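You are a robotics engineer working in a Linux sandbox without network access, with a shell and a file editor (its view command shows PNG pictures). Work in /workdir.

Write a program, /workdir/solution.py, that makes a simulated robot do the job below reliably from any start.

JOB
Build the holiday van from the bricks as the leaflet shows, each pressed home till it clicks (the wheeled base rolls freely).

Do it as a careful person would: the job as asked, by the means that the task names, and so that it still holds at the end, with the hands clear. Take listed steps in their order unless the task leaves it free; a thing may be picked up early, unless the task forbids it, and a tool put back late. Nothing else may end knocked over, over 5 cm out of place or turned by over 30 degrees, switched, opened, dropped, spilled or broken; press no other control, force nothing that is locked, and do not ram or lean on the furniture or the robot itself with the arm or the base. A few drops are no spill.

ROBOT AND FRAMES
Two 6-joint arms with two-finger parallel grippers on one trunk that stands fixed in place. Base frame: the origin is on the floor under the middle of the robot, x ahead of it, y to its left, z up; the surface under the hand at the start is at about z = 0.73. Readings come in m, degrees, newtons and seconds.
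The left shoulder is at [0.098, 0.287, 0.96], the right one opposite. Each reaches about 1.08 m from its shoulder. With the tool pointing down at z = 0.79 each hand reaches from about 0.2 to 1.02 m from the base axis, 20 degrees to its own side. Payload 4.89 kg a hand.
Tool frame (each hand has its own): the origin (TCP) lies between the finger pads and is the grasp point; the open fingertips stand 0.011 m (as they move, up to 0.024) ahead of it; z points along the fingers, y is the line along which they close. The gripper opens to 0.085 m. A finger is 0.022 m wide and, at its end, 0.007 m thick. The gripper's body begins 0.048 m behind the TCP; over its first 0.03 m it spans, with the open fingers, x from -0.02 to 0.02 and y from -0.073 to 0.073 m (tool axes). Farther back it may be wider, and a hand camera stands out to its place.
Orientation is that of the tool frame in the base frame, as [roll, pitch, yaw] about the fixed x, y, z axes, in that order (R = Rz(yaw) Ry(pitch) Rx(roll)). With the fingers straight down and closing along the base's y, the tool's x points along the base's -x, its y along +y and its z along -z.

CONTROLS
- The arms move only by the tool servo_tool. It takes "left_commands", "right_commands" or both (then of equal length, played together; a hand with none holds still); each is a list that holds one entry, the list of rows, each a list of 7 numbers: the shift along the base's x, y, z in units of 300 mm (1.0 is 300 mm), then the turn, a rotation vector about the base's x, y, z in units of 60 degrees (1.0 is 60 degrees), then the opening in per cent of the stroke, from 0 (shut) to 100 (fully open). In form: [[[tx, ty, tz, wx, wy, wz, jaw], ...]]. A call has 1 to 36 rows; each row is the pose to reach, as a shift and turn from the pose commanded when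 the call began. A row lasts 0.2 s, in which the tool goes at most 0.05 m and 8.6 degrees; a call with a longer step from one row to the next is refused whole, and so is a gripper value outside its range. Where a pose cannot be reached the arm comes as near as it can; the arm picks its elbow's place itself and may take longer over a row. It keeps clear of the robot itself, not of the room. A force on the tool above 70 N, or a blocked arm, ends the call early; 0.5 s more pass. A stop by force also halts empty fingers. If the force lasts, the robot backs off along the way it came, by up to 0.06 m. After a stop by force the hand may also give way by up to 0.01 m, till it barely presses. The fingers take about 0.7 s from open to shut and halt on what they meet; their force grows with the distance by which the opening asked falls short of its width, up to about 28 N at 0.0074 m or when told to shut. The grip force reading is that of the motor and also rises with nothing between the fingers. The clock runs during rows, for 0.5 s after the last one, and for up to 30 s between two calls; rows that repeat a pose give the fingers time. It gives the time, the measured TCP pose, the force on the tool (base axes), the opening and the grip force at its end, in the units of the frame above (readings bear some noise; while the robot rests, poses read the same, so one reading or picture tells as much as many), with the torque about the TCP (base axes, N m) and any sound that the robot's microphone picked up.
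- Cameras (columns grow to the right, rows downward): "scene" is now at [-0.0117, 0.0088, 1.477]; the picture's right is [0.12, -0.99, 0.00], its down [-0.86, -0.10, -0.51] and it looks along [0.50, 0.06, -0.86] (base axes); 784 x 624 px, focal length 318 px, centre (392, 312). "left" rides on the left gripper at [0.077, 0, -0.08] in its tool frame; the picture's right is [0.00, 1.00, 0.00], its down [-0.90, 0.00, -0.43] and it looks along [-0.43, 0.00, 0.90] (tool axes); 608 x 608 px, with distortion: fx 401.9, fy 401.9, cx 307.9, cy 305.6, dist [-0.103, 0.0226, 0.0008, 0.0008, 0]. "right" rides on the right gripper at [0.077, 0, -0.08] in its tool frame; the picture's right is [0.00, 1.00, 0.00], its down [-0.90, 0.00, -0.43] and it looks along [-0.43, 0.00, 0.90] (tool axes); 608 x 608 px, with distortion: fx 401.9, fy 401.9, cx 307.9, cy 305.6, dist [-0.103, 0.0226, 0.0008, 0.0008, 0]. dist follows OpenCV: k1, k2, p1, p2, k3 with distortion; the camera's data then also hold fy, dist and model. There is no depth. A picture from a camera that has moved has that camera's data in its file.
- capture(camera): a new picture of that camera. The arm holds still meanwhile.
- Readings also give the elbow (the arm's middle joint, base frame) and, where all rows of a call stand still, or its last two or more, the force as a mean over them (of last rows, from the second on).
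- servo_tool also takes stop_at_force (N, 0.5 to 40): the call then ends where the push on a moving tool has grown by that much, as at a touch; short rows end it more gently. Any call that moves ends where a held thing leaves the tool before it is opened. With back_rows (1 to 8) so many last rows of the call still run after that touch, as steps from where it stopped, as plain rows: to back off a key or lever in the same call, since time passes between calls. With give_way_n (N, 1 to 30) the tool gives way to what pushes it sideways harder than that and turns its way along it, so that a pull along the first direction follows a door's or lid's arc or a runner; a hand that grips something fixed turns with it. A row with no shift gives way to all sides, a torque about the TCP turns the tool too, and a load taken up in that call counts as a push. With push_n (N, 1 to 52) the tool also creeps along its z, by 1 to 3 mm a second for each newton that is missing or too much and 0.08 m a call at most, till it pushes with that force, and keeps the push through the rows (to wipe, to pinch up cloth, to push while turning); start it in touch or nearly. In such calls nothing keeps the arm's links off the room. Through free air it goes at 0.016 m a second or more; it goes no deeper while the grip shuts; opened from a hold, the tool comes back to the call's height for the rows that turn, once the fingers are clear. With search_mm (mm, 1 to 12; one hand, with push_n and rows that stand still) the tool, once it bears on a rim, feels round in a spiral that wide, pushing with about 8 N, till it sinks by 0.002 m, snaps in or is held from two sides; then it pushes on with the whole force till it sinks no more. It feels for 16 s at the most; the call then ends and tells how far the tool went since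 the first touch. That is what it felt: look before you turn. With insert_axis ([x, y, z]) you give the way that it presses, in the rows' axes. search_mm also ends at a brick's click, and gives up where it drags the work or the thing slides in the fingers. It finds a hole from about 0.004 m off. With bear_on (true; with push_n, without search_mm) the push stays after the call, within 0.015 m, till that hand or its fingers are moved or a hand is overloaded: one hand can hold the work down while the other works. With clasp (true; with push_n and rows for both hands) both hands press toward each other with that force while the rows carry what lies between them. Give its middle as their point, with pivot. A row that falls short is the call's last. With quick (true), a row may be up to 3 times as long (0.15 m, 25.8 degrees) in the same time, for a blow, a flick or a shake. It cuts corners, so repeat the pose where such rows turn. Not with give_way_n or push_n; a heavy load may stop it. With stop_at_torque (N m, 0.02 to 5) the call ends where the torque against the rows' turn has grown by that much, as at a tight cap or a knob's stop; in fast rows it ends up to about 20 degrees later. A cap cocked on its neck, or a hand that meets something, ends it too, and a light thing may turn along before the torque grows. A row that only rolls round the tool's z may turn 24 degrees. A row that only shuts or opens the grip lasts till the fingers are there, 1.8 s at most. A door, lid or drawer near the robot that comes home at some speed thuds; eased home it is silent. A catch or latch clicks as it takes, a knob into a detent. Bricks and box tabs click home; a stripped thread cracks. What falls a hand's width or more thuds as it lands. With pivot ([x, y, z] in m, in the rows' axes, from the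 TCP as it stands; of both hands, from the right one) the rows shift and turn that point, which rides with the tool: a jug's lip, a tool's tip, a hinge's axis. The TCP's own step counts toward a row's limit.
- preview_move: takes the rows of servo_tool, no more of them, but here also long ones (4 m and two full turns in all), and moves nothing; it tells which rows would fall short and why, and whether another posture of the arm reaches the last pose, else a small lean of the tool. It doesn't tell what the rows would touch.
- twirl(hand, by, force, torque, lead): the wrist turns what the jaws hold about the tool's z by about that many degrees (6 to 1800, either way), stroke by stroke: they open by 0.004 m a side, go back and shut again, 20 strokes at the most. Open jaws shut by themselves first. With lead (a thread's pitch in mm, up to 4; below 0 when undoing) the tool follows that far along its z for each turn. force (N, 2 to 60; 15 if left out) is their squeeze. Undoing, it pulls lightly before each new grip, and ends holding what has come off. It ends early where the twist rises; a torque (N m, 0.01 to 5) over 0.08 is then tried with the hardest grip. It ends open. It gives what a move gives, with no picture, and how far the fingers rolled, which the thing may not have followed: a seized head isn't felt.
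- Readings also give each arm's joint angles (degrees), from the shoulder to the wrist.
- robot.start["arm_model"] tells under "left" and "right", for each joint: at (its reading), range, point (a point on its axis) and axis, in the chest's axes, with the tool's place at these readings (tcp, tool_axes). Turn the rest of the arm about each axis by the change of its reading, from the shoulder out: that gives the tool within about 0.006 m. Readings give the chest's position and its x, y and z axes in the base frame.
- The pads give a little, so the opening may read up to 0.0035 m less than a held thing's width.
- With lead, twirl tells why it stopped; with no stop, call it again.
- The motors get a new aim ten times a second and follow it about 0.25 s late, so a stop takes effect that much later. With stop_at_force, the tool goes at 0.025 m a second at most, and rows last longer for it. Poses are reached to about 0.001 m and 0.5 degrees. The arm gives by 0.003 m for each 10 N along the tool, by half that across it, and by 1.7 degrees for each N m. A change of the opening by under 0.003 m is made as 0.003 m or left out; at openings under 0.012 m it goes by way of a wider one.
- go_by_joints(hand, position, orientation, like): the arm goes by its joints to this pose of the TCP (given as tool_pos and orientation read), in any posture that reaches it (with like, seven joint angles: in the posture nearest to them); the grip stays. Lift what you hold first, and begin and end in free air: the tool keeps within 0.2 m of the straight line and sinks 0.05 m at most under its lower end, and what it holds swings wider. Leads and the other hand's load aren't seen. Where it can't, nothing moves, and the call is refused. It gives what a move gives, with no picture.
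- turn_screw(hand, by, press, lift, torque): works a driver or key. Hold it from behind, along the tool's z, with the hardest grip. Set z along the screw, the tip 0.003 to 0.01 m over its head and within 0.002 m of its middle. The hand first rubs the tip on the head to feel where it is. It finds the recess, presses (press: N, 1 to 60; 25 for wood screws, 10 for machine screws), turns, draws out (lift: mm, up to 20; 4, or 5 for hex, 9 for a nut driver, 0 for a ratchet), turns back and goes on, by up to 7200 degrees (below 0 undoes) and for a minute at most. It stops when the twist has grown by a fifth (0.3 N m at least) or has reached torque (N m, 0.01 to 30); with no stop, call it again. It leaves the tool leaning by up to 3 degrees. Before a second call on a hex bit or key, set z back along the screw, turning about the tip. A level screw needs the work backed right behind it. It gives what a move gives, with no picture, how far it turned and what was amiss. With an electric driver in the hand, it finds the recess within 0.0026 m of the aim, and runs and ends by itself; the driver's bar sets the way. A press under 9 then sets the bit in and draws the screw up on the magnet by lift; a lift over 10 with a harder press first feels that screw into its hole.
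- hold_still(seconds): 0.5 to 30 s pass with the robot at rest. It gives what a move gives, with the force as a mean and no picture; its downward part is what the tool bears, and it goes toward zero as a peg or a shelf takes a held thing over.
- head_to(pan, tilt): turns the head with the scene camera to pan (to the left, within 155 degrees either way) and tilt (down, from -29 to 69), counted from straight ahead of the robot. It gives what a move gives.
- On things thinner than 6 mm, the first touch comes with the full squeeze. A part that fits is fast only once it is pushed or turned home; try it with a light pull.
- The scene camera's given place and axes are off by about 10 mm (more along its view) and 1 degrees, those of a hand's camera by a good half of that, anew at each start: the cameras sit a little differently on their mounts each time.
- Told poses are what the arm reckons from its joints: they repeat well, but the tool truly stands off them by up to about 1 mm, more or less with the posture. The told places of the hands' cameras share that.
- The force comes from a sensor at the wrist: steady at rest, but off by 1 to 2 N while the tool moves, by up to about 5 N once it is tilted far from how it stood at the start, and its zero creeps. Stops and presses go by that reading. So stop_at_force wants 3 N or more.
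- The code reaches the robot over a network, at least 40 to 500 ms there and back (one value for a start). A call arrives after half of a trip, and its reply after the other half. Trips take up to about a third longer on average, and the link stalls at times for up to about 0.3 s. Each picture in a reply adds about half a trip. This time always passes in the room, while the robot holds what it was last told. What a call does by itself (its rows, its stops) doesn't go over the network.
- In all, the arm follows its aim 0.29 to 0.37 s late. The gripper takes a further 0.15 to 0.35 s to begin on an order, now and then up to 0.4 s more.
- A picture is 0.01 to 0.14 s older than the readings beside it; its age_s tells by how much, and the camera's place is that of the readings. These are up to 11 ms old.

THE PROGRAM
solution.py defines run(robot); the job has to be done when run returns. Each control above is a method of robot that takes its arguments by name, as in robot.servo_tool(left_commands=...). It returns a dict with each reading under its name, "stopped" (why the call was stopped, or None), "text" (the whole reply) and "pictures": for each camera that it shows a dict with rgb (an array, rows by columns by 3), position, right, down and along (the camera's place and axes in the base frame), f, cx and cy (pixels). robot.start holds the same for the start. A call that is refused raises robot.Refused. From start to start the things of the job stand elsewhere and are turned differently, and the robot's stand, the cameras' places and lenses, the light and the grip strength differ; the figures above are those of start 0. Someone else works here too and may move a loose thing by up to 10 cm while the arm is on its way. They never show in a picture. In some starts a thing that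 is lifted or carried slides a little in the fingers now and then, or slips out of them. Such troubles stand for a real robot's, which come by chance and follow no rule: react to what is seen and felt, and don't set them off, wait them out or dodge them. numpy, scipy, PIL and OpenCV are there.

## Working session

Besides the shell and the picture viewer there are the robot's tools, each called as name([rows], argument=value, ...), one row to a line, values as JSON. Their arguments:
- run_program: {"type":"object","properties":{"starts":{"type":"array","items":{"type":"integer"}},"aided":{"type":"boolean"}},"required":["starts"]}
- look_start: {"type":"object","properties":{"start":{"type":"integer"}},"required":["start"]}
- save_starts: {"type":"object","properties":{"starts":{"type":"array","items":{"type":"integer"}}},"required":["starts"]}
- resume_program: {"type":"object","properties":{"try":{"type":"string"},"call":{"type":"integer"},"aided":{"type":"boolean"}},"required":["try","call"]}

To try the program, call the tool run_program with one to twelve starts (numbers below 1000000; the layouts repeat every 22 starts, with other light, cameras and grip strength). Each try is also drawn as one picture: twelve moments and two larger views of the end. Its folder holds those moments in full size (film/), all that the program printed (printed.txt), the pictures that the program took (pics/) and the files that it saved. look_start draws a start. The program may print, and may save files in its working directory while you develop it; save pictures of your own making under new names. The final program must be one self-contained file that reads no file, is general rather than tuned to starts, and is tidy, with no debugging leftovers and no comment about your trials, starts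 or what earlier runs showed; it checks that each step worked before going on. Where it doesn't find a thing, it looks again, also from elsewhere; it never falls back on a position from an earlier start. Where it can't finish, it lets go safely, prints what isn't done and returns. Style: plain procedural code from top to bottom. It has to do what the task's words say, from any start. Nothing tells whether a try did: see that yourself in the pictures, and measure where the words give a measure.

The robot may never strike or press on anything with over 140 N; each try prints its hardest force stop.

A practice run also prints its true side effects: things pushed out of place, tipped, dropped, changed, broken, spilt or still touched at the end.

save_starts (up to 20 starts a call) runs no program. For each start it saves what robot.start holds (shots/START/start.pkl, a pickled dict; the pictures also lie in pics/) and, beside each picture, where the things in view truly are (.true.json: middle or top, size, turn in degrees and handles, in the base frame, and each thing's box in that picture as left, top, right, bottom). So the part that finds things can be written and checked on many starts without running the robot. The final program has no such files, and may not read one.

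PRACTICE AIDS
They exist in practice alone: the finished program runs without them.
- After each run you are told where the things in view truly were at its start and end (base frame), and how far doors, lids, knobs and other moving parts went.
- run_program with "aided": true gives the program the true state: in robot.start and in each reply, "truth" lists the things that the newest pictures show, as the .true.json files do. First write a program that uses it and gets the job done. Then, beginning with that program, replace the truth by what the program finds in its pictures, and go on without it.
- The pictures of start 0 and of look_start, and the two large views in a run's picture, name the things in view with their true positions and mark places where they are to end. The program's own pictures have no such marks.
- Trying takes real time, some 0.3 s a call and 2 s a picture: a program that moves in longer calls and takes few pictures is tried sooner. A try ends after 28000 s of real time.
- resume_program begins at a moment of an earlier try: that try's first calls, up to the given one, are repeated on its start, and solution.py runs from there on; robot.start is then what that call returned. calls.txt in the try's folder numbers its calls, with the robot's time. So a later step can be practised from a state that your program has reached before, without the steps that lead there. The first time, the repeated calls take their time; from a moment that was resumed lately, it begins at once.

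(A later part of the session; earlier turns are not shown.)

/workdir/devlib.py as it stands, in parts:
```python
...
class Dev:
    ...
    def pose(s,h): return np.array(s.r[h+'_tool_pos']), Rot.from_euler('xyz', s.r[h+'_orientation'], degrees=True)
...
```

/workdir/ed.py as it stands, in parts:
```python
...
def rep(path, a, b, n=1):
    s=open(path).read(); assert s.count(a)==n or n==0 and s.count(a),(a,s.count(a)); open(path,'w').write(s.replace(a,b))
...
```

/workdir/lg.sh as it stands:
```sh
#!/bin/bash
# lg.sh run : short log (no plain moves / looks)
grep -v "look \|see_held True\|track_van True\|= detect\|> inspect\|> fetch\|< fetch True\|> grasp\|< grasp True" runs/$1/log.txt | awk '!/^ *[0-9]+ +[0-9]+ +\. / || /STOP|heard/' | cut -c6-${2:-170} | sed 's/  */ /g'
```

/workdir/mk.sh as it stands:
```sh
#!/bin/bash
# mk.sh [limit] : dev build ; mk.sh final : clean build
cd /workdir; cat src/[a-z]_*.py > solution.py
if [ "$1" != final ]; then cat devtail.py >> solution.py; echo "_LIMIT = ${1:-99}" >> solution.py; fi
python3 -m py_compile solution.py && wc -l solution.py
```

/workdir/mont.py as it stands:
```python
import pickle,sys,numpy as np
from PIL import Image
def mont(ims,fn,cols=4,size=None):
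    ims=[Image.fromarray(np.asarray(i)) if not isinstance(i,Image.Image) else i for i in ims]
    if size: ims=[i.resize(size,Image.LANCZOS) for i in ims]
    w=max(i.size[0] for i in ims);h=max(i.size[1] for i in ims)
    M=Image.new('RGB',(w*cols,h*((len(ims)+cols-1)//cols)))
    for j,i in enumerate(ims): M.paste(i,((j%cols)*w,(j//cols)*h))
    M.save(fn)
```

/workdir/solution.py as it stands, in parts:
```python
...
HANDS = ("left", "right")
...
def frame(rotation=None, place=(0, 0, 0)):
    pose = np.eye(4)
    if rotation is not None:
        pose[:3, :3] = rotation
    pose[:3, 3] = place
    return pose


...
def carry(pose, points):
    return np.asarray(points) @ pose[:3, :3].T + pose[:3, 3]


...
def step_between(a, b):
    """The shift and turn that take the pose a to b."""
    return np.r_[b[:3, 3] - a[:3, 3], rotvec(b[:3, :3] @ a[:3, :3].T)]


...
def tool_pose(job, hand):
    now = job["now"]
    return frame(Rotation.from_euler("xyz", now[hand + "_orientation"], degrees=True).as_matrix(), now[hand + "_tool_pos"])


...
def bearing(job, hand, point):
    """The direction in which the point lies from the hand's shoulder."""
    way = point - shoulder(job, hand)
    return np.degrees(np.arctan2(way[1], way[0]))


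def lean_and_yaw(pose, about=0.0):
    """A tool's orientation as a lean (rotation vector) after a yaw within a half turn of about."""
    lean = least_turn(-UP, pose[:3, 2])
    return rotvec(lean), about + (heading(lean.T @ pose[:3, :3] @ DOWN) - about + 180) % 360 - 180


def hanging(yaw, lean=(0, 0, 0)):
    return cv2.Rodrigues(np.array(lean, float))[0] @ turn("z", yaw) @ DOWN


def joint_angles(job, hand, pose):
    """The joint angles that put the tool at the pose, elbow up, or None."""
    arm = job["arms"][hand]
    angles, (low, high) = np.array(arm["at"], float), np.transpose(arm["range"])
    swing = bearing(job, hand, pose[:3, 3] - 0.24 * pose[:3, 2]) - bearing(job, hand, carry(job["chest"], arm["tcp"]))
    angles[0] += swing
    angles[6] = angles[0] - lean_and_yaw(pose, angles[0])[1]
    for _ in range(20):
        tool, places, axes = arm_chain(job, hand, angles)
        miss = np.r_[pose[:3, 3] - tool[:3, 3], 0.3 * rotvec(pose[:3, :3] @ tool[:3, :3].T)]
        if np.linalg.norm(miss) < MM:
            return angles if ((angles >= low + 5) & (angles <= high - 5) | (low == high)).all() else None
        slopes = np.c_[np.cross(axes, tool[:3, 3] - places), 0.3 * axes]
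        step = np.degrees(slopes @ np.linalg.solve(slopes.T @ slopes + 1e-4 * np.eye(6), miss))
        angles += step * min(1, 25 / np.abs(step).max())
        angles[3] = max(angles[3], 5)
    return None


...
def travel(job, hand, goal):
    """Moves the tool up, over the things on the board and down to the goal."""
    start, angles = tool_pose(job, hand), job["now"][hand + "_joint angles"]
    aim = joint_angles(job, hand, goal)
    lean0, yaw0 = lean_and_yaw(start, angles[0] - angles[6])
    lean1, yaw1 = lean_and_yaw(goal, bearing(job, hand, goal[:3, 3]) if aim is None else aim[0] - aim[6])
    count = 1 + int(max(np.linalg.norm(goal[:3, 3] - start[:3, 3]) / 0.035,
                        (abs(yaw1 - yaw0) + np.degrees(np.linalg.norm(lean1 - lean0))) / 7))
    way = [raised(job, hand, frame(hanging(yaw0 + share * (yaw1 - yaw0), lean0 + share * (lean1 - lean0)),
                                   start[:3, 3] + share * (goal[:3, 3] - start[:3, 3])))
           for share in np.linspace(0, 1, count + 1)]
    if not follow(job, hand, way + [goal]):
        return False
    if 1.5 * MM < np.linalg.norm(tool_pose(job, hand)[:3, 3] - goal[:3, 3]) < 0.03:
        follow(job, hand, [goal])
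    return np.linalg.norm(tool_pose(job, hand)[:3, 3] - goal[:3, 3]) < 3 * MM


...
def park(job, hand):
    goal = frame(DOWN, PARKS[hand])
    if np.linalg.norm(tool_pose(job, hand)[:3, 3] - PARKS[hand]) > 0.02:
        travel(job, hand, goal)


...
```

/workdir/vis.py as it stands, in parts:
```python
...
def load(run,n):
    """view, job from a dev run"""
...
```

View /workdir/runs/018_start53/film.png

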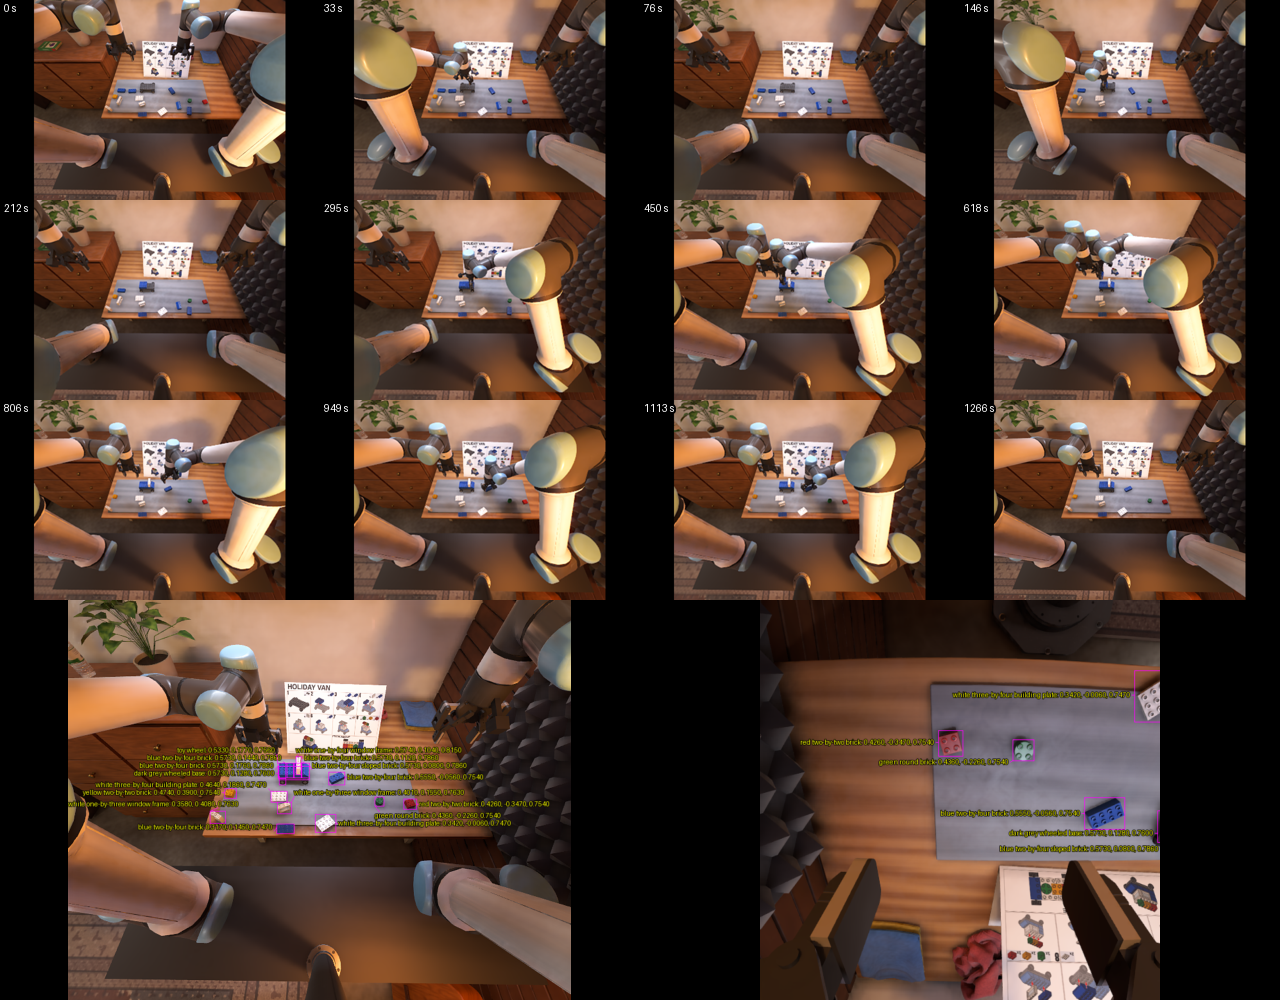

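```bash
cd /workdir && grep -n "\. l " runs/018_start53/log.txt | tail -12 | cut -c1-170;  sed -n '/BUILD 5/,$p' runs/018_start53/log.txt | head -24 | cut -c6-190; python3 - <<'EOF'
import pickle,glob,re
v=pickle.load(open('/workdir/runs/018_start53/view049.pkl','rb'))
print(v['job']['arms']['left']['range'],v['job']['arms']['right']['range'])
for n in (44,45,46,47,48):
    v=pickle.load(open('/workdir/runs/018_start53/view%03d.pkl'%n,'rb')); print(n,v['now']['left_joint angles'],v['now']['left_orientation'],[l for l in v['now']['text'].split('\n') if 'reach' in l or 'allow' in l])
EOF
```

```text
571:1098 310    . l 19  [510.9 212.4 965.6 y-4.9 t179.2] [  76.41 -143.85 -106.55] F [0.3, -0.4, -0.2] w75.6 t504 
572:1099 311    . l 9  [511.3 211.4 965.7 y-4.9 t179.2] [ 111.3 -208.6 -154.3] F [-0.3, 0.5, -0.2] w75.6 t504 
767:1401 426    . l 19  [510.2 211.6 965.3 y-5.0 t178.5] [  76.02 -144.34 -107.13] F [0.4, -0.3, 0.7] w75.9 t656 
768:1402 427    . l 9  [510.2 211.6 965.3 y-5.0 t178.5] [ 110.2 -208.4 -154.7] F [0.4, -0.4, 0.6] w75.9 t656 
962:1707 541    . l 19  [508.8 210.0 966.8 y-5.3 t178.5] [  74.95 -145.69 -105.75] F [0.5, -0.5, -0.4] w75.9 t804 
963:1707 542    . l 9  [509.1 208.9 967.0 y-5.8 t178.0] [ 109.1 -211.1 -153. ] F [0.6, -0.6, -0.1] w75.9 t805 
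1156:2027 655    . l 19  [508.1 207.9 967.0 y-5.9 t178.1] [  74.62 -147.12 -105.92] F [0.1, -0.1, 1.1] w75.9 t955 
1157:2028 656    . l 9  [507.7 208.0 968.2 y-5.9 t178.1] [ 107.7 -212.  -151.8] F [0.1, -0.6, 0.3] w75.9 t956 
1348:2347 767    . l 19  [507.5 206.3 968.1 y-6.6 t177.3] [  74.39 -148.25 -105.13] F [0.3, -0.2, -0.1] w75.3 t1104 
1349:2348 768    . l 9  [506.3 206.3 968.1 y-6.5 t177.4] [ 106.3 -213.7 -151.9] F [0.8, -1.1, 0.3] w75.3 t1105 
1541:2677 883  . l 19  [506.3 204.9 969.7 y-6.6 t177.5] [  73.5  -149.25 -103.65] F [0.6, -0.4, 0.8] w75.9 t1261 
1542:2678 884  . l 9  [505.4 204.8 969.5 y-6.6 t177.5] [ 105.4 -215.2 -150.5] F [-0.1, -0.1, 0.2] w75.9 t1262 
177  #### BUILD 5 brick
177  > fetch (brick, [-48.0 0.0 51.1 y0.0 t0.0])
177   = plan_for <right brick tool[344.8 -209.9 762.8 y-97.7 t180.0] w64/75 BUILD> 
177   > inspect (right, brick[344.8 -209.9 741.7 y82.3 t0.0] s0.80/1.00 r594, 82.3)
178    . l 18  [512.9 213.9 963.6 y-3.9 t180.0] [ 14.69 -27.84 -21.18] F [0.5, -0.3, 0.2] w75.6 t347 
179    . l 17  [513.0 212.8 964.6 y-4.4 t179.9] [  90.68 -166.69 -124.67] F [0.5, -0.3, 0.5] w75.6 t348 
180    . l 6  [512.0 213.0 964.6 y-4.4 t179.9] [ 112.  -207.  -155.4] F [0.0, 0.4, 0.9] w75.6 t349 
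181    . r 14  [344.3 -210.2 838.3 y-97.7 t179.7] [-0.47 -0.26 -0.15] F [0.0, 0.2, 0.5] w75.6 t352 
182    look right view48
182    = detect ((brick[345.3 -209.4 741.4 y82.3 t0.0] s0.81/1.00 r652, green[437.2 -225.4 741.0 y-3.4 t0.0] s0.80/1.00 r304), ()) 
182   < inspect brick[345.3 -209.4 741.8 y82.3 t0.0] s0.81/1.00 r652 
182   = plan_for <right brick tool[345.3 -209.4 762.9 y-97.7 t180.0] w64/75 BUILD> 
182   > grasp (<right brick tool[345.3 -209.4 762.9 y-97.7 t180.0] w64/75 BUILD>)
183    . r 4  [345.7 -209.2 817.6 y-97.7 t179.8] [ 0.39  0.17 -0.3 ] F [0.2, -0.1, 1.1] w75.6 t355 
184    . r 15 {'stop_at_force': 6} [345.5 -208.9 763.0 y-97.7 t179.8] [0.19 0.47 0.1 ] F [0.1, -0.1, 0.4] w75.6 t358 
185    . r 1  [345.5 -208.9 763.4 y-97.7 t179.9] [0.11 0.28 0.46] F [-0.8, -0.2, 4.4] w63.6 t360 
185   < grasp True 
185  < fetch True 
185  > put_on ([-48.0 0.0 51.1 y0.0 t0.0])
186   . r 17  [554.1 142.0 874.1 y-90.6 t179.1] [-18.91 -33.36  -0.73] F [4.0, -2.9, -1.8] w63.6 t364 
187    look right view49
187    = see_held True [0.1 0.5 21.4 y-0.0 t179.1]
187    = track_van True van[572.9 128.1 743.0 y-90.0 t0.0] s0.67/0.80 r0
187   = measure None [34.1 -19.6 58.6 y-0.6 t1.5]
[[-170.0, 170.0], [-95.0, 112.0], [0.0, 0.0], [2.0, 164.0], [-66.0, 273.0], [-170.0, 170.0], [-175.0, 175.0]] [[-170.0, 170.0], [-95.0, 112.0], [0.0, 0.0], [2.0, 164.0], [-66.0, 273.0], [-170.0, 170.0], [-175.0, 175.0]]
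44 [-8.3, -0.8, 0.0, 139.7, 139.0, 90.0, 71.1] [-179.9, 0.1, -100.5] ["left joints allow a turn about the tool's z of: [240.0, -100.0]"]
45 [18.8, 26.1, 0.0, 104.1, 130.3, 90.2, -70.9] [179.8, -0.1, 90.4] ["left joints allow a turn about the tool's z of: [100.0, -240.0]"]
46 [18.5, 27.5, 0.0, 104.7, 132.2, 89.6, -71.6] [-179.9, 0.3, 89.9] ["left joints allow a turn about the tool's z of: [100.0, -240.0]"]
47 [18.6, 23.5, 0.0, 102.0, 125.4, 89.6, -71.4] [-179.8, 0.4, 90.0] ["left joints allow a turn about the tool's z of: [100.0, -240.0]"]
48 [8.9, 3.9, 0.0, 113.0, 117.0, 89.9, -175.5] [179.9, 0.0, -4.4] ["right joints allow a turn about the tool's z of: [240.0, -100.0]"]
```

```bash
cd /workdir && ./lg.sh 018_start55 210 | sed -n '/BUILD 7/,$p' | grep -v "^ *[a-z]*\[" | head -70
```

```text
233 #### BUILD 7 window
233 = plan_for <right window tool[261.8 231.8 791.7 y-80.1 t162.3] w48/53 down[407.5 221.6 779.3 y-120.0 t180.0][406.0 219.0 742.0 y-30.0 t0.0]> 
236 < inspect window[275.8 229.7 737.6 y11.1 t19.6] s0.86/1.00 r432 
236 = plan_for <right window tool[264.0 237.7 766.4 y96.5 t156.6] w48/59 down[401.9 211.9 773.0 y-120.0 t170.0][406.0 219.0 742.0 y150.0 t0.0]> 
239 < grasp False 
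239 = plan_for <right window tool[262.8 238.2 769.3 y92.9 t149.9] w48/53 down[401.7 211.4 776.2 y-120.0 t160.0][406.0 219.0 742.0 y150.0 t0.0]> 
242 < inspect window[275.5 229.8 738.0 y11.2 t19.5] s0.89/1.00 r315 
242 = plan_for <right window tool[262.6 238.3 769.8 y93.0 t149.9] w48/53 down[401.7 211.4 776.2 y-120.0 t160.0][406.0 219.0 742.0 y150.0 t0.0]> 
244 < grasp False 
244 = plan_for <right window tool[262.6 238.3 769.8 y-87.0 t149.9] w48/53 down[413.6 223.3 776.2 y-150.0 t160.0][406.0 219.0 742.0 y-60.0 t0.0]> 
246 < inspect window[275.8 229.7 737.8 y11.0 t19.7] s0.84/1.00 r437 
246 = plan_for <right window tool[262.8 238.2 769.5 y-87.2 t149.8] w48/53 down[413.6 223.3 776.2 y-150.0 t160.0][406.0 219.0 742.0 y-60.0 t0.0]> 
249 < grasp False 
249 = plan_for <right window tool[262.9 240.7 767.7 y88.6 t141.8] w48/53 down[396.3 213.4 774.5 y-150.0 t150.0][406.0 219.0 742.0 y120.0 t0.0]> 
253 < inspect window[275.5 229.1 737.8 y11.0 t19.7] s0.89/1.00 r302 
253 = plan_for <right window tool[262.7 240.6 767.5 y88.4 t141.2] w48/53 down[396.3 213.4 774.5 y-150.0 t150.0][406.0 219.0 742.0 y120.0 t0.0]> 
255 < grasp False 
255 = plan_for <right window tool[262.7 240.6 767.5 y-91.6 t141.2] w48/53 down[415.8 224.6 774.5 y-150.0 t150.0][406.0 219.0 742.0 y-60.0 t0.0]> 
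257 < inspect window[276.0 229.9 737.6 y11.1 t19.6] s0.85/1.00 r458 
257 = plan_for <right window tool[263.1 243.7 766.0 y-96.4 t133.1] w48/59 down[393.9 226.0 773.1 y-30.0 t140.0][406.0 219.0 742.0 y60.0 t0.0]> 
259 < grasp False 
259 = plan_for <right window tool[263.2 240.9 767.5 y-91.3 t141.9] w48/53 down[415.8 224.6 774.5 y-150.0 t150.0][406.0 219.0 742.0 y-60.0 t0.0]> 
261 < inspect window[275.7 229.5 737.8 y11.1 t19.6] s0.86/1.00 r463 
261 = plan_for <left window tool[269.4 203.6 795.4 y108.2 t162.4] w48/59 down[404.0 220.1 774.1 y150.0 t170.0][406.0 219.0 742.0 y60.0 t0.0]> 
261 = plan_for <left window tool[269.4 203.6 795.4 y108.2 t162.4] w48/59 down[404.0 220.1 774.1 y150.0 t170.0][406.0 219.0 742.0 y60.0 t0.0]> 
264 < inspect window[275.5 229.6 738.3 y11.2 t19.6] s0.72/1.00 r301 
264 = plan_for <right window tool[262.0 229.6 776.4 y-168.8 t160.4] w16/27 BUILD> 
267 < inspect window[275.2 229.5 738.0 y11.1 t19.1] s0.73/1.00 r230 
267 = plan_for <right window tool[262.0 229.5 776.2 y-168.9 t160.9] w16/27 BUILD> 
270 < grasp False 
270 = plan_for <right window tool[262.0 229.5 776.2 y11.1 t160.9] w16/27 BUILD> 
273 < inspect windscreen[268.4 228.3 735.6 y99.7 t19.0] s0.79/1.00 r316 
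273 > survey (1)
284 < survey None [455.9 -81.0 742.0 y-0.0 t0.0] n=6
284 > survey (2)
288 < survey None [455.9 -81.0 742.0 y-0.0 t0.0] n=4
288 > survey (3)
298 < survey None [455.9 -81.0 742.0 y-0.0 t0.0] n=7
298 = plan_for <right window tool[262.1 229.2 779.5 y10.8 t161.4] w16/27 BUILD> 
301 < inspect window[275.6 229.7 737.7 y11.0 t19.3] s0.83/1.00 r299 
301 = plan_for <right window tool[262.2 229.7 775.8 y11.0 t160.7] w16/27 BUILD> 
304 < grasp False 
304 = plan_for <right window tool[278.3 232.3 773.7 y-169.6 t170.4] w16/27 down[418.7 226.3 775.1 y-150.0 t170.0][406.0 219.0 742.0 y30.0 t0.0]> 
309 < fetch False 
312 END
```

```bash
cd /workdir && sed -n '/BUILD 7/,$p' runs/018_start55/log.txt | grep -A3 "> grasp" | cut -c6-190 | sed 's/  */ /g' | head -48; python3 - <<'EOF'
import pickle,glob,re
seen=set()
for f in sorted(glob.glob('/workdir/runs/018_start5*/view*.pkl')):
    v=pickle.load(open(f,'rb'))
    for l in v['now']['text'].split('\n'):
        if ':' in l and not re.match(r'(time_s|left_|right_|chest|head|heard|.*joints allow)',l) and '53' not in f: print(f[-22:],l[:200])
print(v['job']['arms']['left']['axis'],v['job']['arms']['right']['axis'])
EOF
```

```text
236 > grasp (<right window tool[264.0 237.7 766.4 y96.5 t156.6] w48/59 down[401.9 211.9 773.0 y-120.0 t170.0][406.0 219.0 742.0 y150.0 t0.0]>)
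237 . r 20 [256.7 237.2 842.3 y-158.2 t169.8] [ 4.19 -3.33 8.58] F [-1.2, -0.7, 0.6] w58.1 t506 
238 . r 13 [256.7 237.2 842.3 y-158.1 t169.8] [12.52 -9.83 25.47] F [-0.9, -0.5, 0.3] w58.1 t507 
239 . r 16 [256.7 237.2 842.3 y-158.1 t169.8] [12.52 -9.83 25.47] F [-1.7, -0.7, 0.1] w58.1 t508 

242 > grasp (<right window tool[262.6 238.3 769.8 y93.0 t149.9] w48/53 down[401.7 211.4 776.2 y-120.0 t160.0][406.0 219.0 742.0 y150.0 t0.0]>)
243 . r 20 [256.7 237.2 842.3 y-158.1 t169.8] [ 14.67 -19.51 24.96] F [-1.4, -0.4, 0.4] w53.3 t519 
244 . r 16 [256.7 237.2 842.3 y-158.1 t169.8] [ 14.67 -19.51 24.96] F [-1.2, -0.5, -0.1] w53.3 t520 
244 < grasp False 

246 > grasp (<right window tool[262.8 238.2 769.5 y-87.2 t149.8] w48/53 down[413.6 223.3 776.2 y-150.0 t160.0][406.0 219.0 742.0 y-60.0 t0.0]>)
247 . r 8 [256.6 241.7 833.6 y-83.8 t166.5] [ 14.45 -14.91 16.59] F [-1.0, -0.8, -0.1] w53.3 t532 
248 . r 4 [256.8 241.6 833.7 y-83.8 t166.6] [ 14.65 -15.01 16.69] F [-1.0, -0.7, -0.1] w53.3 t533 
249 . r 4 [256.8 241.6 833.7 y-83.8 t166.6] [ 14.65 -15.01 16.69] F [-1.7, -0.7, 0.0] w53.3 t534 

253 > grasp (<right window tool[262.7 240.6 767.5 y88.4 t141.2] w48/53 down[396.3 213.4 774.5 y-150.0 t150.0][406.0 219.0 742.0 y120.0 t0.0]>)
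254 . r 22 [262.0 236.4 837.7 y-161.0 t172.2] [ 19.86 -31.78 27.29] F [-0.9, -0.5, 0.1] w53.3 t550 
255 . r 17 [262.0 236.4 837.7 y-161.0 t172.2] [ 19.86 -31.78 27.29] F [-1.4, -0.1, -0.5] w53.3 t551 
255 < grasp False 

257 > grasp (<right window tool[263.1 243.7 766.0 y-96.4 t133.1] w48/59 down[393.9 226.0 773.1 y-30.0 t140.0][406.0 219.0 742.0 y60.0 t0.0]>)
258 . r 10 [257.9 248.5 833.6 y-86.6 t162.2] [ 14.97 -29.83 29.95] F [-1.1, -0.5, 0.2] w58.1 t564 
259 . r 6 [258.0 248.5 833.7 y-86.6 t162.2] [ 15.07 -29.83 30.05] F [-1.6, -0.7, 0.4] w58.1 t565 
259 < grasp False 

267 > grasp (<right window tool[262.0 229.5 776.2 y-168.9 t160.9] w16/27 BUILD>)
268 . r 6 [257.3 229.2 836.5 y-169.6 t171.4] [13.3 -0.32 8.3 ] F [-1.0, -0.1, 0.0] w25.9 t607 
269 . r 3 [257.0 229.2 836.4 y-169.5 t171.0] [13. -0.32 8.2 ] F [-1.0, -0.2, 0.2] w25.9 t608 
270 . r 3 [257.2 229.2 836.4 y-169.5 t171.0] [13.2 -0.32 8.2 ] F [-1.3, 0.4, 0.0] w25.9 t609 

301 > grasp (<right window tool[262.2 229.7 775.8 y11.0 t160.7] w16/27 BUILD>)
302 . r 6 [252.9 229.6 835.2 y10.5 t167.0] [ 8.86 -0.04 7.49] F [-1.3, 0.2, 0.8] w25.9 t772 
303 . r 2 [253.0 229.5 835.1 y10.5 t167.1] [ 8.96 -0.14 7.39] F [-1.3, 0.2, 0.7] w25.9 t773 
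304 . r 2 [252.9 229.5 835.1 y10.5 t167.1] [ 8.86 -0.14 7.39] F [-1.3, 0.0, 0.2] w25.9 t774 
18_start55/view061.pkl right hand out of reach, approached as far as the arm can: row 1 (row 1: the arm would meet the other arm; short by 0.001 m and 7.0 degrees)
18_start55/view063.pkl right hand out of reach, approached as far as the arm can: row 1 (row 1: the arm would meet the other arm; short by 0.001 m and 7.0 degrees)
18_start55/view080.pkl right hand out of reach, approached as far as the arm can: row 1 (row 1: joint 6 at its end (1 is at the shoulder); short by 0.001 m and 7.0 degrees)
18_start56/view052.pkl stopped in row 4 (right hand): the force on the tool changed by as much as was asked; the commanded pose now lies on the row's line, as far along as the tool got
[[0.0, 0.0, -1.0], [-0.0931, 0.9957, 0.0], [0.0, 0.0, 0.0], [-0.0931, 0.9957, 0.0], [0.0931, -0.9957, 0.0], [0.9957, 0.0931, -0.0005], [0.0005, 0.0005, 1.0]] [[0.0, 0.0, 1.0], [-0.1887, 0.982, 0.0], [0.0, 0.0, 0.0], [-0.1887, 0.982, 0.0], [0.1887, -0.982, 0.0], [-0.982, -0.1887, 0.0001], [0.0, -0.0006, -1.0]]
```

```bash
cd /workdir && cat ed.py && python3 - <<'EOF'
from ed import *
rep(D,'''def joint_angles(job, hand, pose):
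    """The joint angles that put the tool at the pose, elbow up, or None."""
    arm = job["arms"][hand]
    angles, (low, high) = np.array(arm["at"], float), np.transpose(arm["range"])
    swing = bearing(job, hand, pose[:3, 3] - 0.24 * pose[:3, 2]) - bearing(job, hand, carry(job["chest"], arm["tcp"]))
    angles[0] += swing
    angles[6] = angles[0] - lean_and_yaw(pose, angles[0])[1]
''','''def sense(job, hand):
    """Which way the arm's first and last joints count; one arm mirrors the other."""
    return np.sign(job["arms"][hand]["axis"][0][2])


def joint_angles(job, hand, pose):
    """The joint angles that put the tool at the pose, elbow up, or None."""
    arm, way = job["arms"][hand], sense(job, hand)
    angles, (low, high) = np.array(arm["at"], float), np.transpose(arm["range"])
    swing = bearing(job, hand, pose[:3, 3] - 0.24 * pose[:3, 2]) - bearing(job, hand, carry(job["chest"], arm["tcp"]))
    angles[0] += way * swing
    angles[6] = angles[0] - way * lean_and_yaw(pose, way * angles[0])[1]
''')
rep(D,'''    lean0, yaw0 = lean_and_yaw(start, angles[0] - angles[6])
    lean1, yaw1 = lean_and_yaw(goal, bearing(job, hand, goal[:3, 3]) if aim is None else aim[0] - aim[6])
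''','''    lean0, yaw0 = lean_and_yaw(start, sense(job, hand) * (angles[0] - angles[6]))
    lean1, yaw1 = lean_and_yaw(goal, bearing(job, hand, goal[:3, 3]) if aim is None else sense(job, hand) * (aim[0] - aim[6]))
''')
EOF
cat > exp2.py <<'EOF'

import pickle, time
def run(robot):
    start = robot.start
    job = {"robot": robot, "now": start, "arms": start["arm_model"],
           "chest": frame(np.transpose(start["chest axes"]), start["chest position"]),
           "jaws": dict.fromkeys(HANDS, 0.06), "clicked": False, "fixes": dict.fromkeys(HANDS), "board": None, "van": None,
           "held": None, "parts": [], "built": [], "failed": [], "blocked": []}
    job["aims"] = {hand: tool_pose(job, hand) for hand in HANDS}
    for hand in HANDS: park(job, hand)
    rng = np.random.default_rng(int(start["left_tool_pos"][0]*1e4))
    out = []; t0 = time.time()
    while len(out) < 500 and time.time() - t0 < 400:
        hand = HANDS[rng.integers(2)]
        place = np.array([rng.uniform(0.2, 0.5) if rng.random() < 0.7 else rng.uniform(0.5, 0.8), rng.uniform(-0.5, 0.5), rng.uniform(0.75, 0.87)])
        way = rng.uniform(0, 2*np.pi); lean = np.radians(rng.uniform(0, 60)) * np.array([np.cos(way), np.sin(way), 0])
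        goal = frame(hanging(rng.uniform(-180, 180), lean), place)
        aim = joint_angles(job, hand, goal)
        if aim is None or aim[3] < 15 or not 15 < aim[5] < 165: continue
        s, angles = tool_pose(job, hand), job["now"][hand + "_joint angles"]
        lean0, yaw0 = lean_and_yaw(s, sense(job, hand) * (angles[0] - angles[6]))
        lean1, yaw1 = lean_and_yaw(goal, sense(job, hand) * (aim[0] - aim[6]))
        poses = [frame(hanging(yaw0 + k * (yaw1 - yaw0), lean0 + k * (lean1 - lean0)), s[:3, 3] + k * (goal[:3, 3] - s[:3, 3])) for k in np.linspace(0, 1, 21)[1:]]
        steps = np.array([step_between(s, p) for p in poses]) / np.repeat([0.3, np.radians(60)], 3)
        try:
            r = robot.preview_move(**{hand + "_commands": [[st + [70] for st in steps.tolist()]]})
            text = r["text"]
        except robot.Refused as e:
            text = "REFUSED " + str(e)
        out.append((hand, poses, text))
    pickle.dump((out, {k: job[k] for k in job if k not in ('robot', 'now')}, {k: x for k, x in job['now'].items() if k != 'pictures'}), open('prev.pkl', 'wb'))
    print(len(out), list(r), out[0][2][:300])
EOF
cat src/[a-z]_*.py exp2.py > solution.py
```

```text
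def sub(path, a, b, new):
    s=open(path).read(); i=s.index(a); j=s.index(b,i) if b else len(s); open(path,'w').write(s[:i]+new+s[j:])
def rep(path, a, b, n=1):
    s=open(path).read(); assert s.count(a)==n or n==0 and s.count(a),(a,s.count(a)); open(path,'w').write(s.replace(a,b))
A,B,C,D,E,F,T='src/a_geom.py','src/b_vision.py','src/c_detect.py','src/d_motion.py','src/e_plan.py','src/f_task.py','devtail.py'
```

run_program(starts=[0,1,3])

```text
start 0: the program ran to its end; ended at 251 s after 502 calls; force stops 0; side effects: none; picture: runs/019_start0/film.png
truly, at the start (base frame, m): dark grey wheeled base middle [0.509, 0.111, 0.76], turned -92.0 degrees; blue two-by-four brick middle [0.324, 0.065, 0.754], turned -156.0 degrees; blue two-by-four brick middle [0.417, 0.311, 0.754], turned -177.0 degrees; blue two-by-four brick middle [0.371, 0.44, 0.746], turned 178.0 degrees; blue two-by-four sloped brick middle [0.462, -0.316, 0.754], turned -3.0 degrees; blue two-by-four brick middle [0.487, 0.397, 0.754], turned -71.0 degrees; white one-by-four window frame middle [0.327, 0.269, 0.763], turned 53.0 degrees; white one-by-three window frame middle [0.286, 0.364, 0.763], turned -167.0 degrees; white one-by-three window frame middle [0.314, 0.13, 0.763], turned -3.0 degrees; blue two-by-four brick middle [0.398, -0.172, 0.754], turned 44.0 degrees; white three-by-four building plate middle [0.286, -0.025, 0.747], turned -85.0 degrees; white three-by-four building plate middle [0.481, -0.239, 0.747], turned 159.0 degrees; red two-by-two brick middle [0.312, -0.227, 0.754], turned 103.0 degrees; yellow two-by-two brick middle [0.438, 0.218, 0.754], turned 42.0 degrees; green round brick middle [0.309, -0.361, 0.754], turned 147.0 degrees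; toy wheel middle [0.548, 0.061, 0.756], turned to -0.0 degrees (shut 0.0, open 360.0)
truly, at the end (base frame, m): dark grey wheeled base middle [0.509, 0.111, 0.76], turned -92.0 degrees; blue two-by-four brick middle [0.324, 0.065, 0.754], turned -156.0 degrees; blue two-by-four brick middle [0.417, 0.311, 0.754], turned -177.0 degrees; blue two-by-four brick middle [0.371, 0.44, 0.746], turned 178.0 degrees; blue two-by-four sloped brick middle [0.462, -0.316, 0.754], turned -3.0 degrees; blue two-by-four brick middle [0.487, 0.397, 0.754], turned -71.0 degrees; white one-by-four window frame middle [0.327, 0.269, 0.763], turned 53.0 degrees; white one-by-three window frame middle [0.286, 0.364, 0.763], turned -167.0 degrees; white one-by-three window frame middle [0.314, 0.13, 0.763], turned -3.0 degrees; blue two-by-four brick middle [0.398, -0.172, 0.754], turned 44.0 degrees; white three-by-four building plate middle [0.286, -0.025, 0.747], turned -85.0 degrees; white three-by-four building plate middle [0.481, -0.239, 0.747], turned 159.0 degrees; red two-by-two brick middle [0.312, -0.227, 0.754], turned 103.0 degrees; yellow two-by-two brick middle [0.438, 0.218, 0.754], turned 42.0 degrees; green round brick middle [0.309, -0.361, 0.754], turned 147.0 degrees
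truly, parts that move: toy wheel turns from 0 (shut) to 360 (open) degrees: -0 at the start, -0 to -0 on the way, -0 at the end
500 ['stopped', 'text', 'every row is in reach', 'pictures'] every row is in reach

start 1: the program ran to its end; ended at 229 s after 502 calls; force stops 0; side effects: none; picture: runs/019_start1/film.png
truly, at the start (base frame, m): dark grey wheeled base middle [0.668, 0.135, 0.76], turned 88.0 degrees; blue two-by-four brick middle [0.621, -0.304, 0.754], turned -133.0 degrees; blue two-by-four brick middle [0.599, 0.345, 0.746], turned -178.0 degrees; blue two-by-four brick middle [0.419, 0.165, 0.749], turned 109.0 degrees; blue two-by-four sloped brick middle [0.482, -0.311, 0.754], turned 135.0 degrees; blue two-by-four brick middle [0.582, 0.254, 0.754], turned -37.0 degrees; white one-by-four window frame middle [0.501, -0.089, 0.763], turned -81.0 degrees; white one-by-three window frame middle [0.45, 0.319, 0.763], turned -60.0 degrees; white one-by-three window frame middle [0.467, 0.255, 0.763], turned -151.0 degrees; blue two-by-four brick middle [0.441, 0.001, 0.754], turned -126.0 degrees; white three-by-four building plate middle [0.564, 0.086, 0.747], turned -88.0 degrees; white three-by-four building plate middle [0.638, -0.217, 0.747], turned 38.0 degrees; red two-by-two brick middle [0.476, -0.409, 0.754], turned 55.0 degrees; yellow two-by-two brick middle [0.569, 0.155, 0.754], turned -21.0 degrees; green round brick middle [0.608, -0.429, 0.754], turned -159.0 degrees; toy wheel middle [0.629, 0.185, 0.756], turned to -0.0 degrees (shut 0.0, open 360.0)
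truly, at the end (base frame, m): dark grey wheeled base middle [0.668, 0.135, 0.76], turned 88.0 degrees; blue two-by-four brick middle [0.621, -0.304, 0.754], turned -133.0 degrees; blue two-by-four brick middle [0.599, 0.345, 0.746], turned -178.0 degrees; blue two-by-four brick middle [0.419, 0.165, 0.749], turned 109.0 degrees; blue two-by-four sloped brick middle [0.482, -0.311, 0.754], turned 135.0 degrees; blue two-by-four brick middle [0.582, 0.254, 0.754], turned -37.0 degrees; white one-by-four window frame middle [0.501, -0.089, 0.763], turned -81.0 degrees; white one-by-three window frame middle [0.45, 0.319, 0.763], turned -60.0 degrees; white one-by-three window frame middle [0.467, 0.255, 0.763], turned -151.0 degrees; blue two-by-four brick middle [0.441, 0.001, 0.754], turned -126.0 degrees; white three-by-four building plate middle [0.564, 0.086, 0.747], turned -88.0 degrees; white three-by-four building plate middle [0.638, -0.217, 0.747], turned 38.0 degrees; red two-by-two brick middle [0.476, -0.409, 0.754], turned 55.0 degrees; yellow two-by-two brick middle [0.569, 0.155, 0.754], turned -21.0 degrees; green round brick middle [0.608, -0.429, 0.754], turned -159.0 degrees
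truly, parts that move: toy wheel turns from 0 (shut) to 360 (open) degrees: -0 at the start, -0 to -0 on the way, -0 at the end
500 ['stopped', 'text', 'left hand would fall short', 'pictures'] every row is in reach

start 3: the program ran to its end; ended at 224 s after 502 calls; force stops 0; side effects: none; picture: runs/019_start3/film.png
truly, at the start (base frame, m): dark grey wheeled base middle [0.667, 0.204, 0.76], turned -45.0 degrees; blue two-by-four brick middle [0.821, 0.008, 0.754], turned -44.0 degrees; blue two-by-four brick middle [0.431, 0.283, 0.754], turned 136.0 degrees; blue two-by-four brick middle [0.511, 0.065, 0.754], turned -11.0 degrees; blue two-by-four sloped brick middle [0.759, -0.022, 0.754], turned 166.0 degrees; blue two-by-four brick middle [0.291, 0.264, 0.747], turned -126.0 degrees; white one-by-four window frame middle [0.382, 0.234, 0.763], turned 3.0 degrees; white one-by-three window frame middle [0.377, 0.32, 0.763], turned -112.0 degrees; white one-by-three window frame middle [0.541, 0.164, 0.763], turned 79.0 degrees; blue two-by-four brick middle [0.913, -0.119, 0.754], turned 144.0 degrees; white three-by-four building plate middle [0.576, -0.005, 0.747], turned 12.0 degrees; white three-by-four building plate middle [0.776, -0.225, 0.747], turned 96.0 degrees; red two-by-two brick middle [0.929, -0.263, 0.748], turned -134.0 degrees; yellow two-by-two brick middle [0.447, 0.34, 0.754], turned -4.0 degrees; green round brick middle [0.826, -0.294, 0.748], turned -21.0 degrees; toy wheel middle [0.661, 0.267, 0.756], turned to -0.0 degrees (shut 0.0, open 360.0)
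truly, at the end (base frame, m): dark grey wheeled base middle [0.667, 0.204, 0.76], turned -45.0 degrees; blue two-by-four brick middle [0.821, 0.008, 0.754], turned -44.0 degrees; blue two-by-four brick middle [0.431, 0.283, 0.754], turned 136.0 degrees; blue two-by-four brick middle [0.511, 0.065, 0.754], turned -11.0 degrees; blue two-by-four sloped brick middle [0.759, -0.022, 0.754], turned 166.0 degrees; blue two-by-four brick middle [0.291, 0.264, 0.747], turned -126.0 degrees; white one-by-four window frame middle [0.382, 0.234, 0.763], turned 3.0 degrees; white one-by-three window frame middle [0.377, 0.32, 0.763], turned -112.0 degrees; white one-by-three window frame middle [0.541, 0.164, 0.763], turned 79.0 degrees; blue two-by-four brick middle [0.913, -0.119, 0.754], turned 144.0 degrees; white three-by-four building plate middle [0.576, -0.005, 0.747], turned 12.0 degrees; white three-by-four building plate middle [0.776, -0.225, 0.747], turned 96.0 degrees; red two-by-two brick middle [0.929, -0.263, 0.748], turned -134.0 degrees; yellow two-by-two brick middle [0.447, 0.34, 0.754], turned -4.0 degrees; green round brick middle [0.826, -0.294, 0.748], turned -21.0 degrees
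truly, parts that move: toy wheel turns from 0 (shut) to 360 (open) degrees: -0 at the start, -0 to -0 on the way, -0 at the end
500 ['stopped', 'text', 'every row is in reach', 'pictures'] every row is in reach
```

```bash
cd /workdir && ./mk.sh && cat > t25.py <<'EOF'
from vis import *
import re,collections
rows=[]
for s in (0,1,3):
    out,job,now=pickle.load(open('runs/019_start%d/prev.pkl'%s,'rb')); job['now']=now
    for hand,poses,text in out:
        m=re.search(r'\(row (\d+): ([^;]*);',text)
        why=m.group(2) if m else text[:60]
        row=int(m.group(1)) if m else 20
        rows.append((s,hand,poses,why,row,text,job))
print(collections.Counter((r[1],r[3]) for r in rows))
for w in set(r[3] for r in rows): print([r[5] for r in rows if r[3]==w][0][:400]); print()
print(job['arms']['left']['point'], now['left_joint angles'], now['right_joint angles'])
pickle.dump(rows,open('/tmp/rows.pkl','wb'))
EOF
python3 t25.py
```

```text
1715 solution.py
Counter({('right', 'every row is in reach'): 635, ('left', 'every row is in reach'): 635, ('left', 'joint 6 at its end (1 is at the shoulder)'): 53, ('right', 'joint 6 at its end (1 is at the shoulder)'): 51, ('left', 'the arm would meet the other arm'): 48, ('right', 'the arm would meet the other arm'): 47, ('right', "the arm would meet the robot's body"): 16, ('left', "the arm would meet the robot's body"): 11, ('right', 'joint 3 at its end (1 is at the shoulder)'): 4})
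right hand would fall short: row 20 (row 20: joint 3 at its end (1 is at the shoulder); short by 0.03 m and 277.0 degrees; another posture of the arm reaches the last pose)

right hand would fall short: row 19, 20 (row 19: joint 6 at its end (1 is at the shoulder); short by 0.005 m and 45.0 degrees; another posture of the arm reaches the last pose)

every row is in reach

right hand would fall short: row 17, 18, 19, 20 (row 17: the arm would meet the other arm; short by 0.022 m and 2.0 degrees; no clear posture reaches the last pose from here; it does with the tool turned by [4.0, 27.0, 12.0] degrees about the base axes)

right hand would fall short: row 20 (row 20: the arm would meet the robot's body; short by 0.004 m and 99.0 degrees; another posture of the arm reaches the last pose)

[[0.06, 0.42, 0.0], [0.0733, 0.2826, 0.0], [0.0733, 0.2826, 0.0], [0.1493, 0.4216, 0.4156], [0.5238, 0.4578, 0.3057], [0.536, 0.3314, 0.3057], [0.6356, 0.341, 0.2057]] [-23.1, -24.9, 0.0, 112.5, 87.7, 90.0, -23.1] [-6.0, -22.8, 0.0, 111.3, 88.6, 89.9, -6.0]
```

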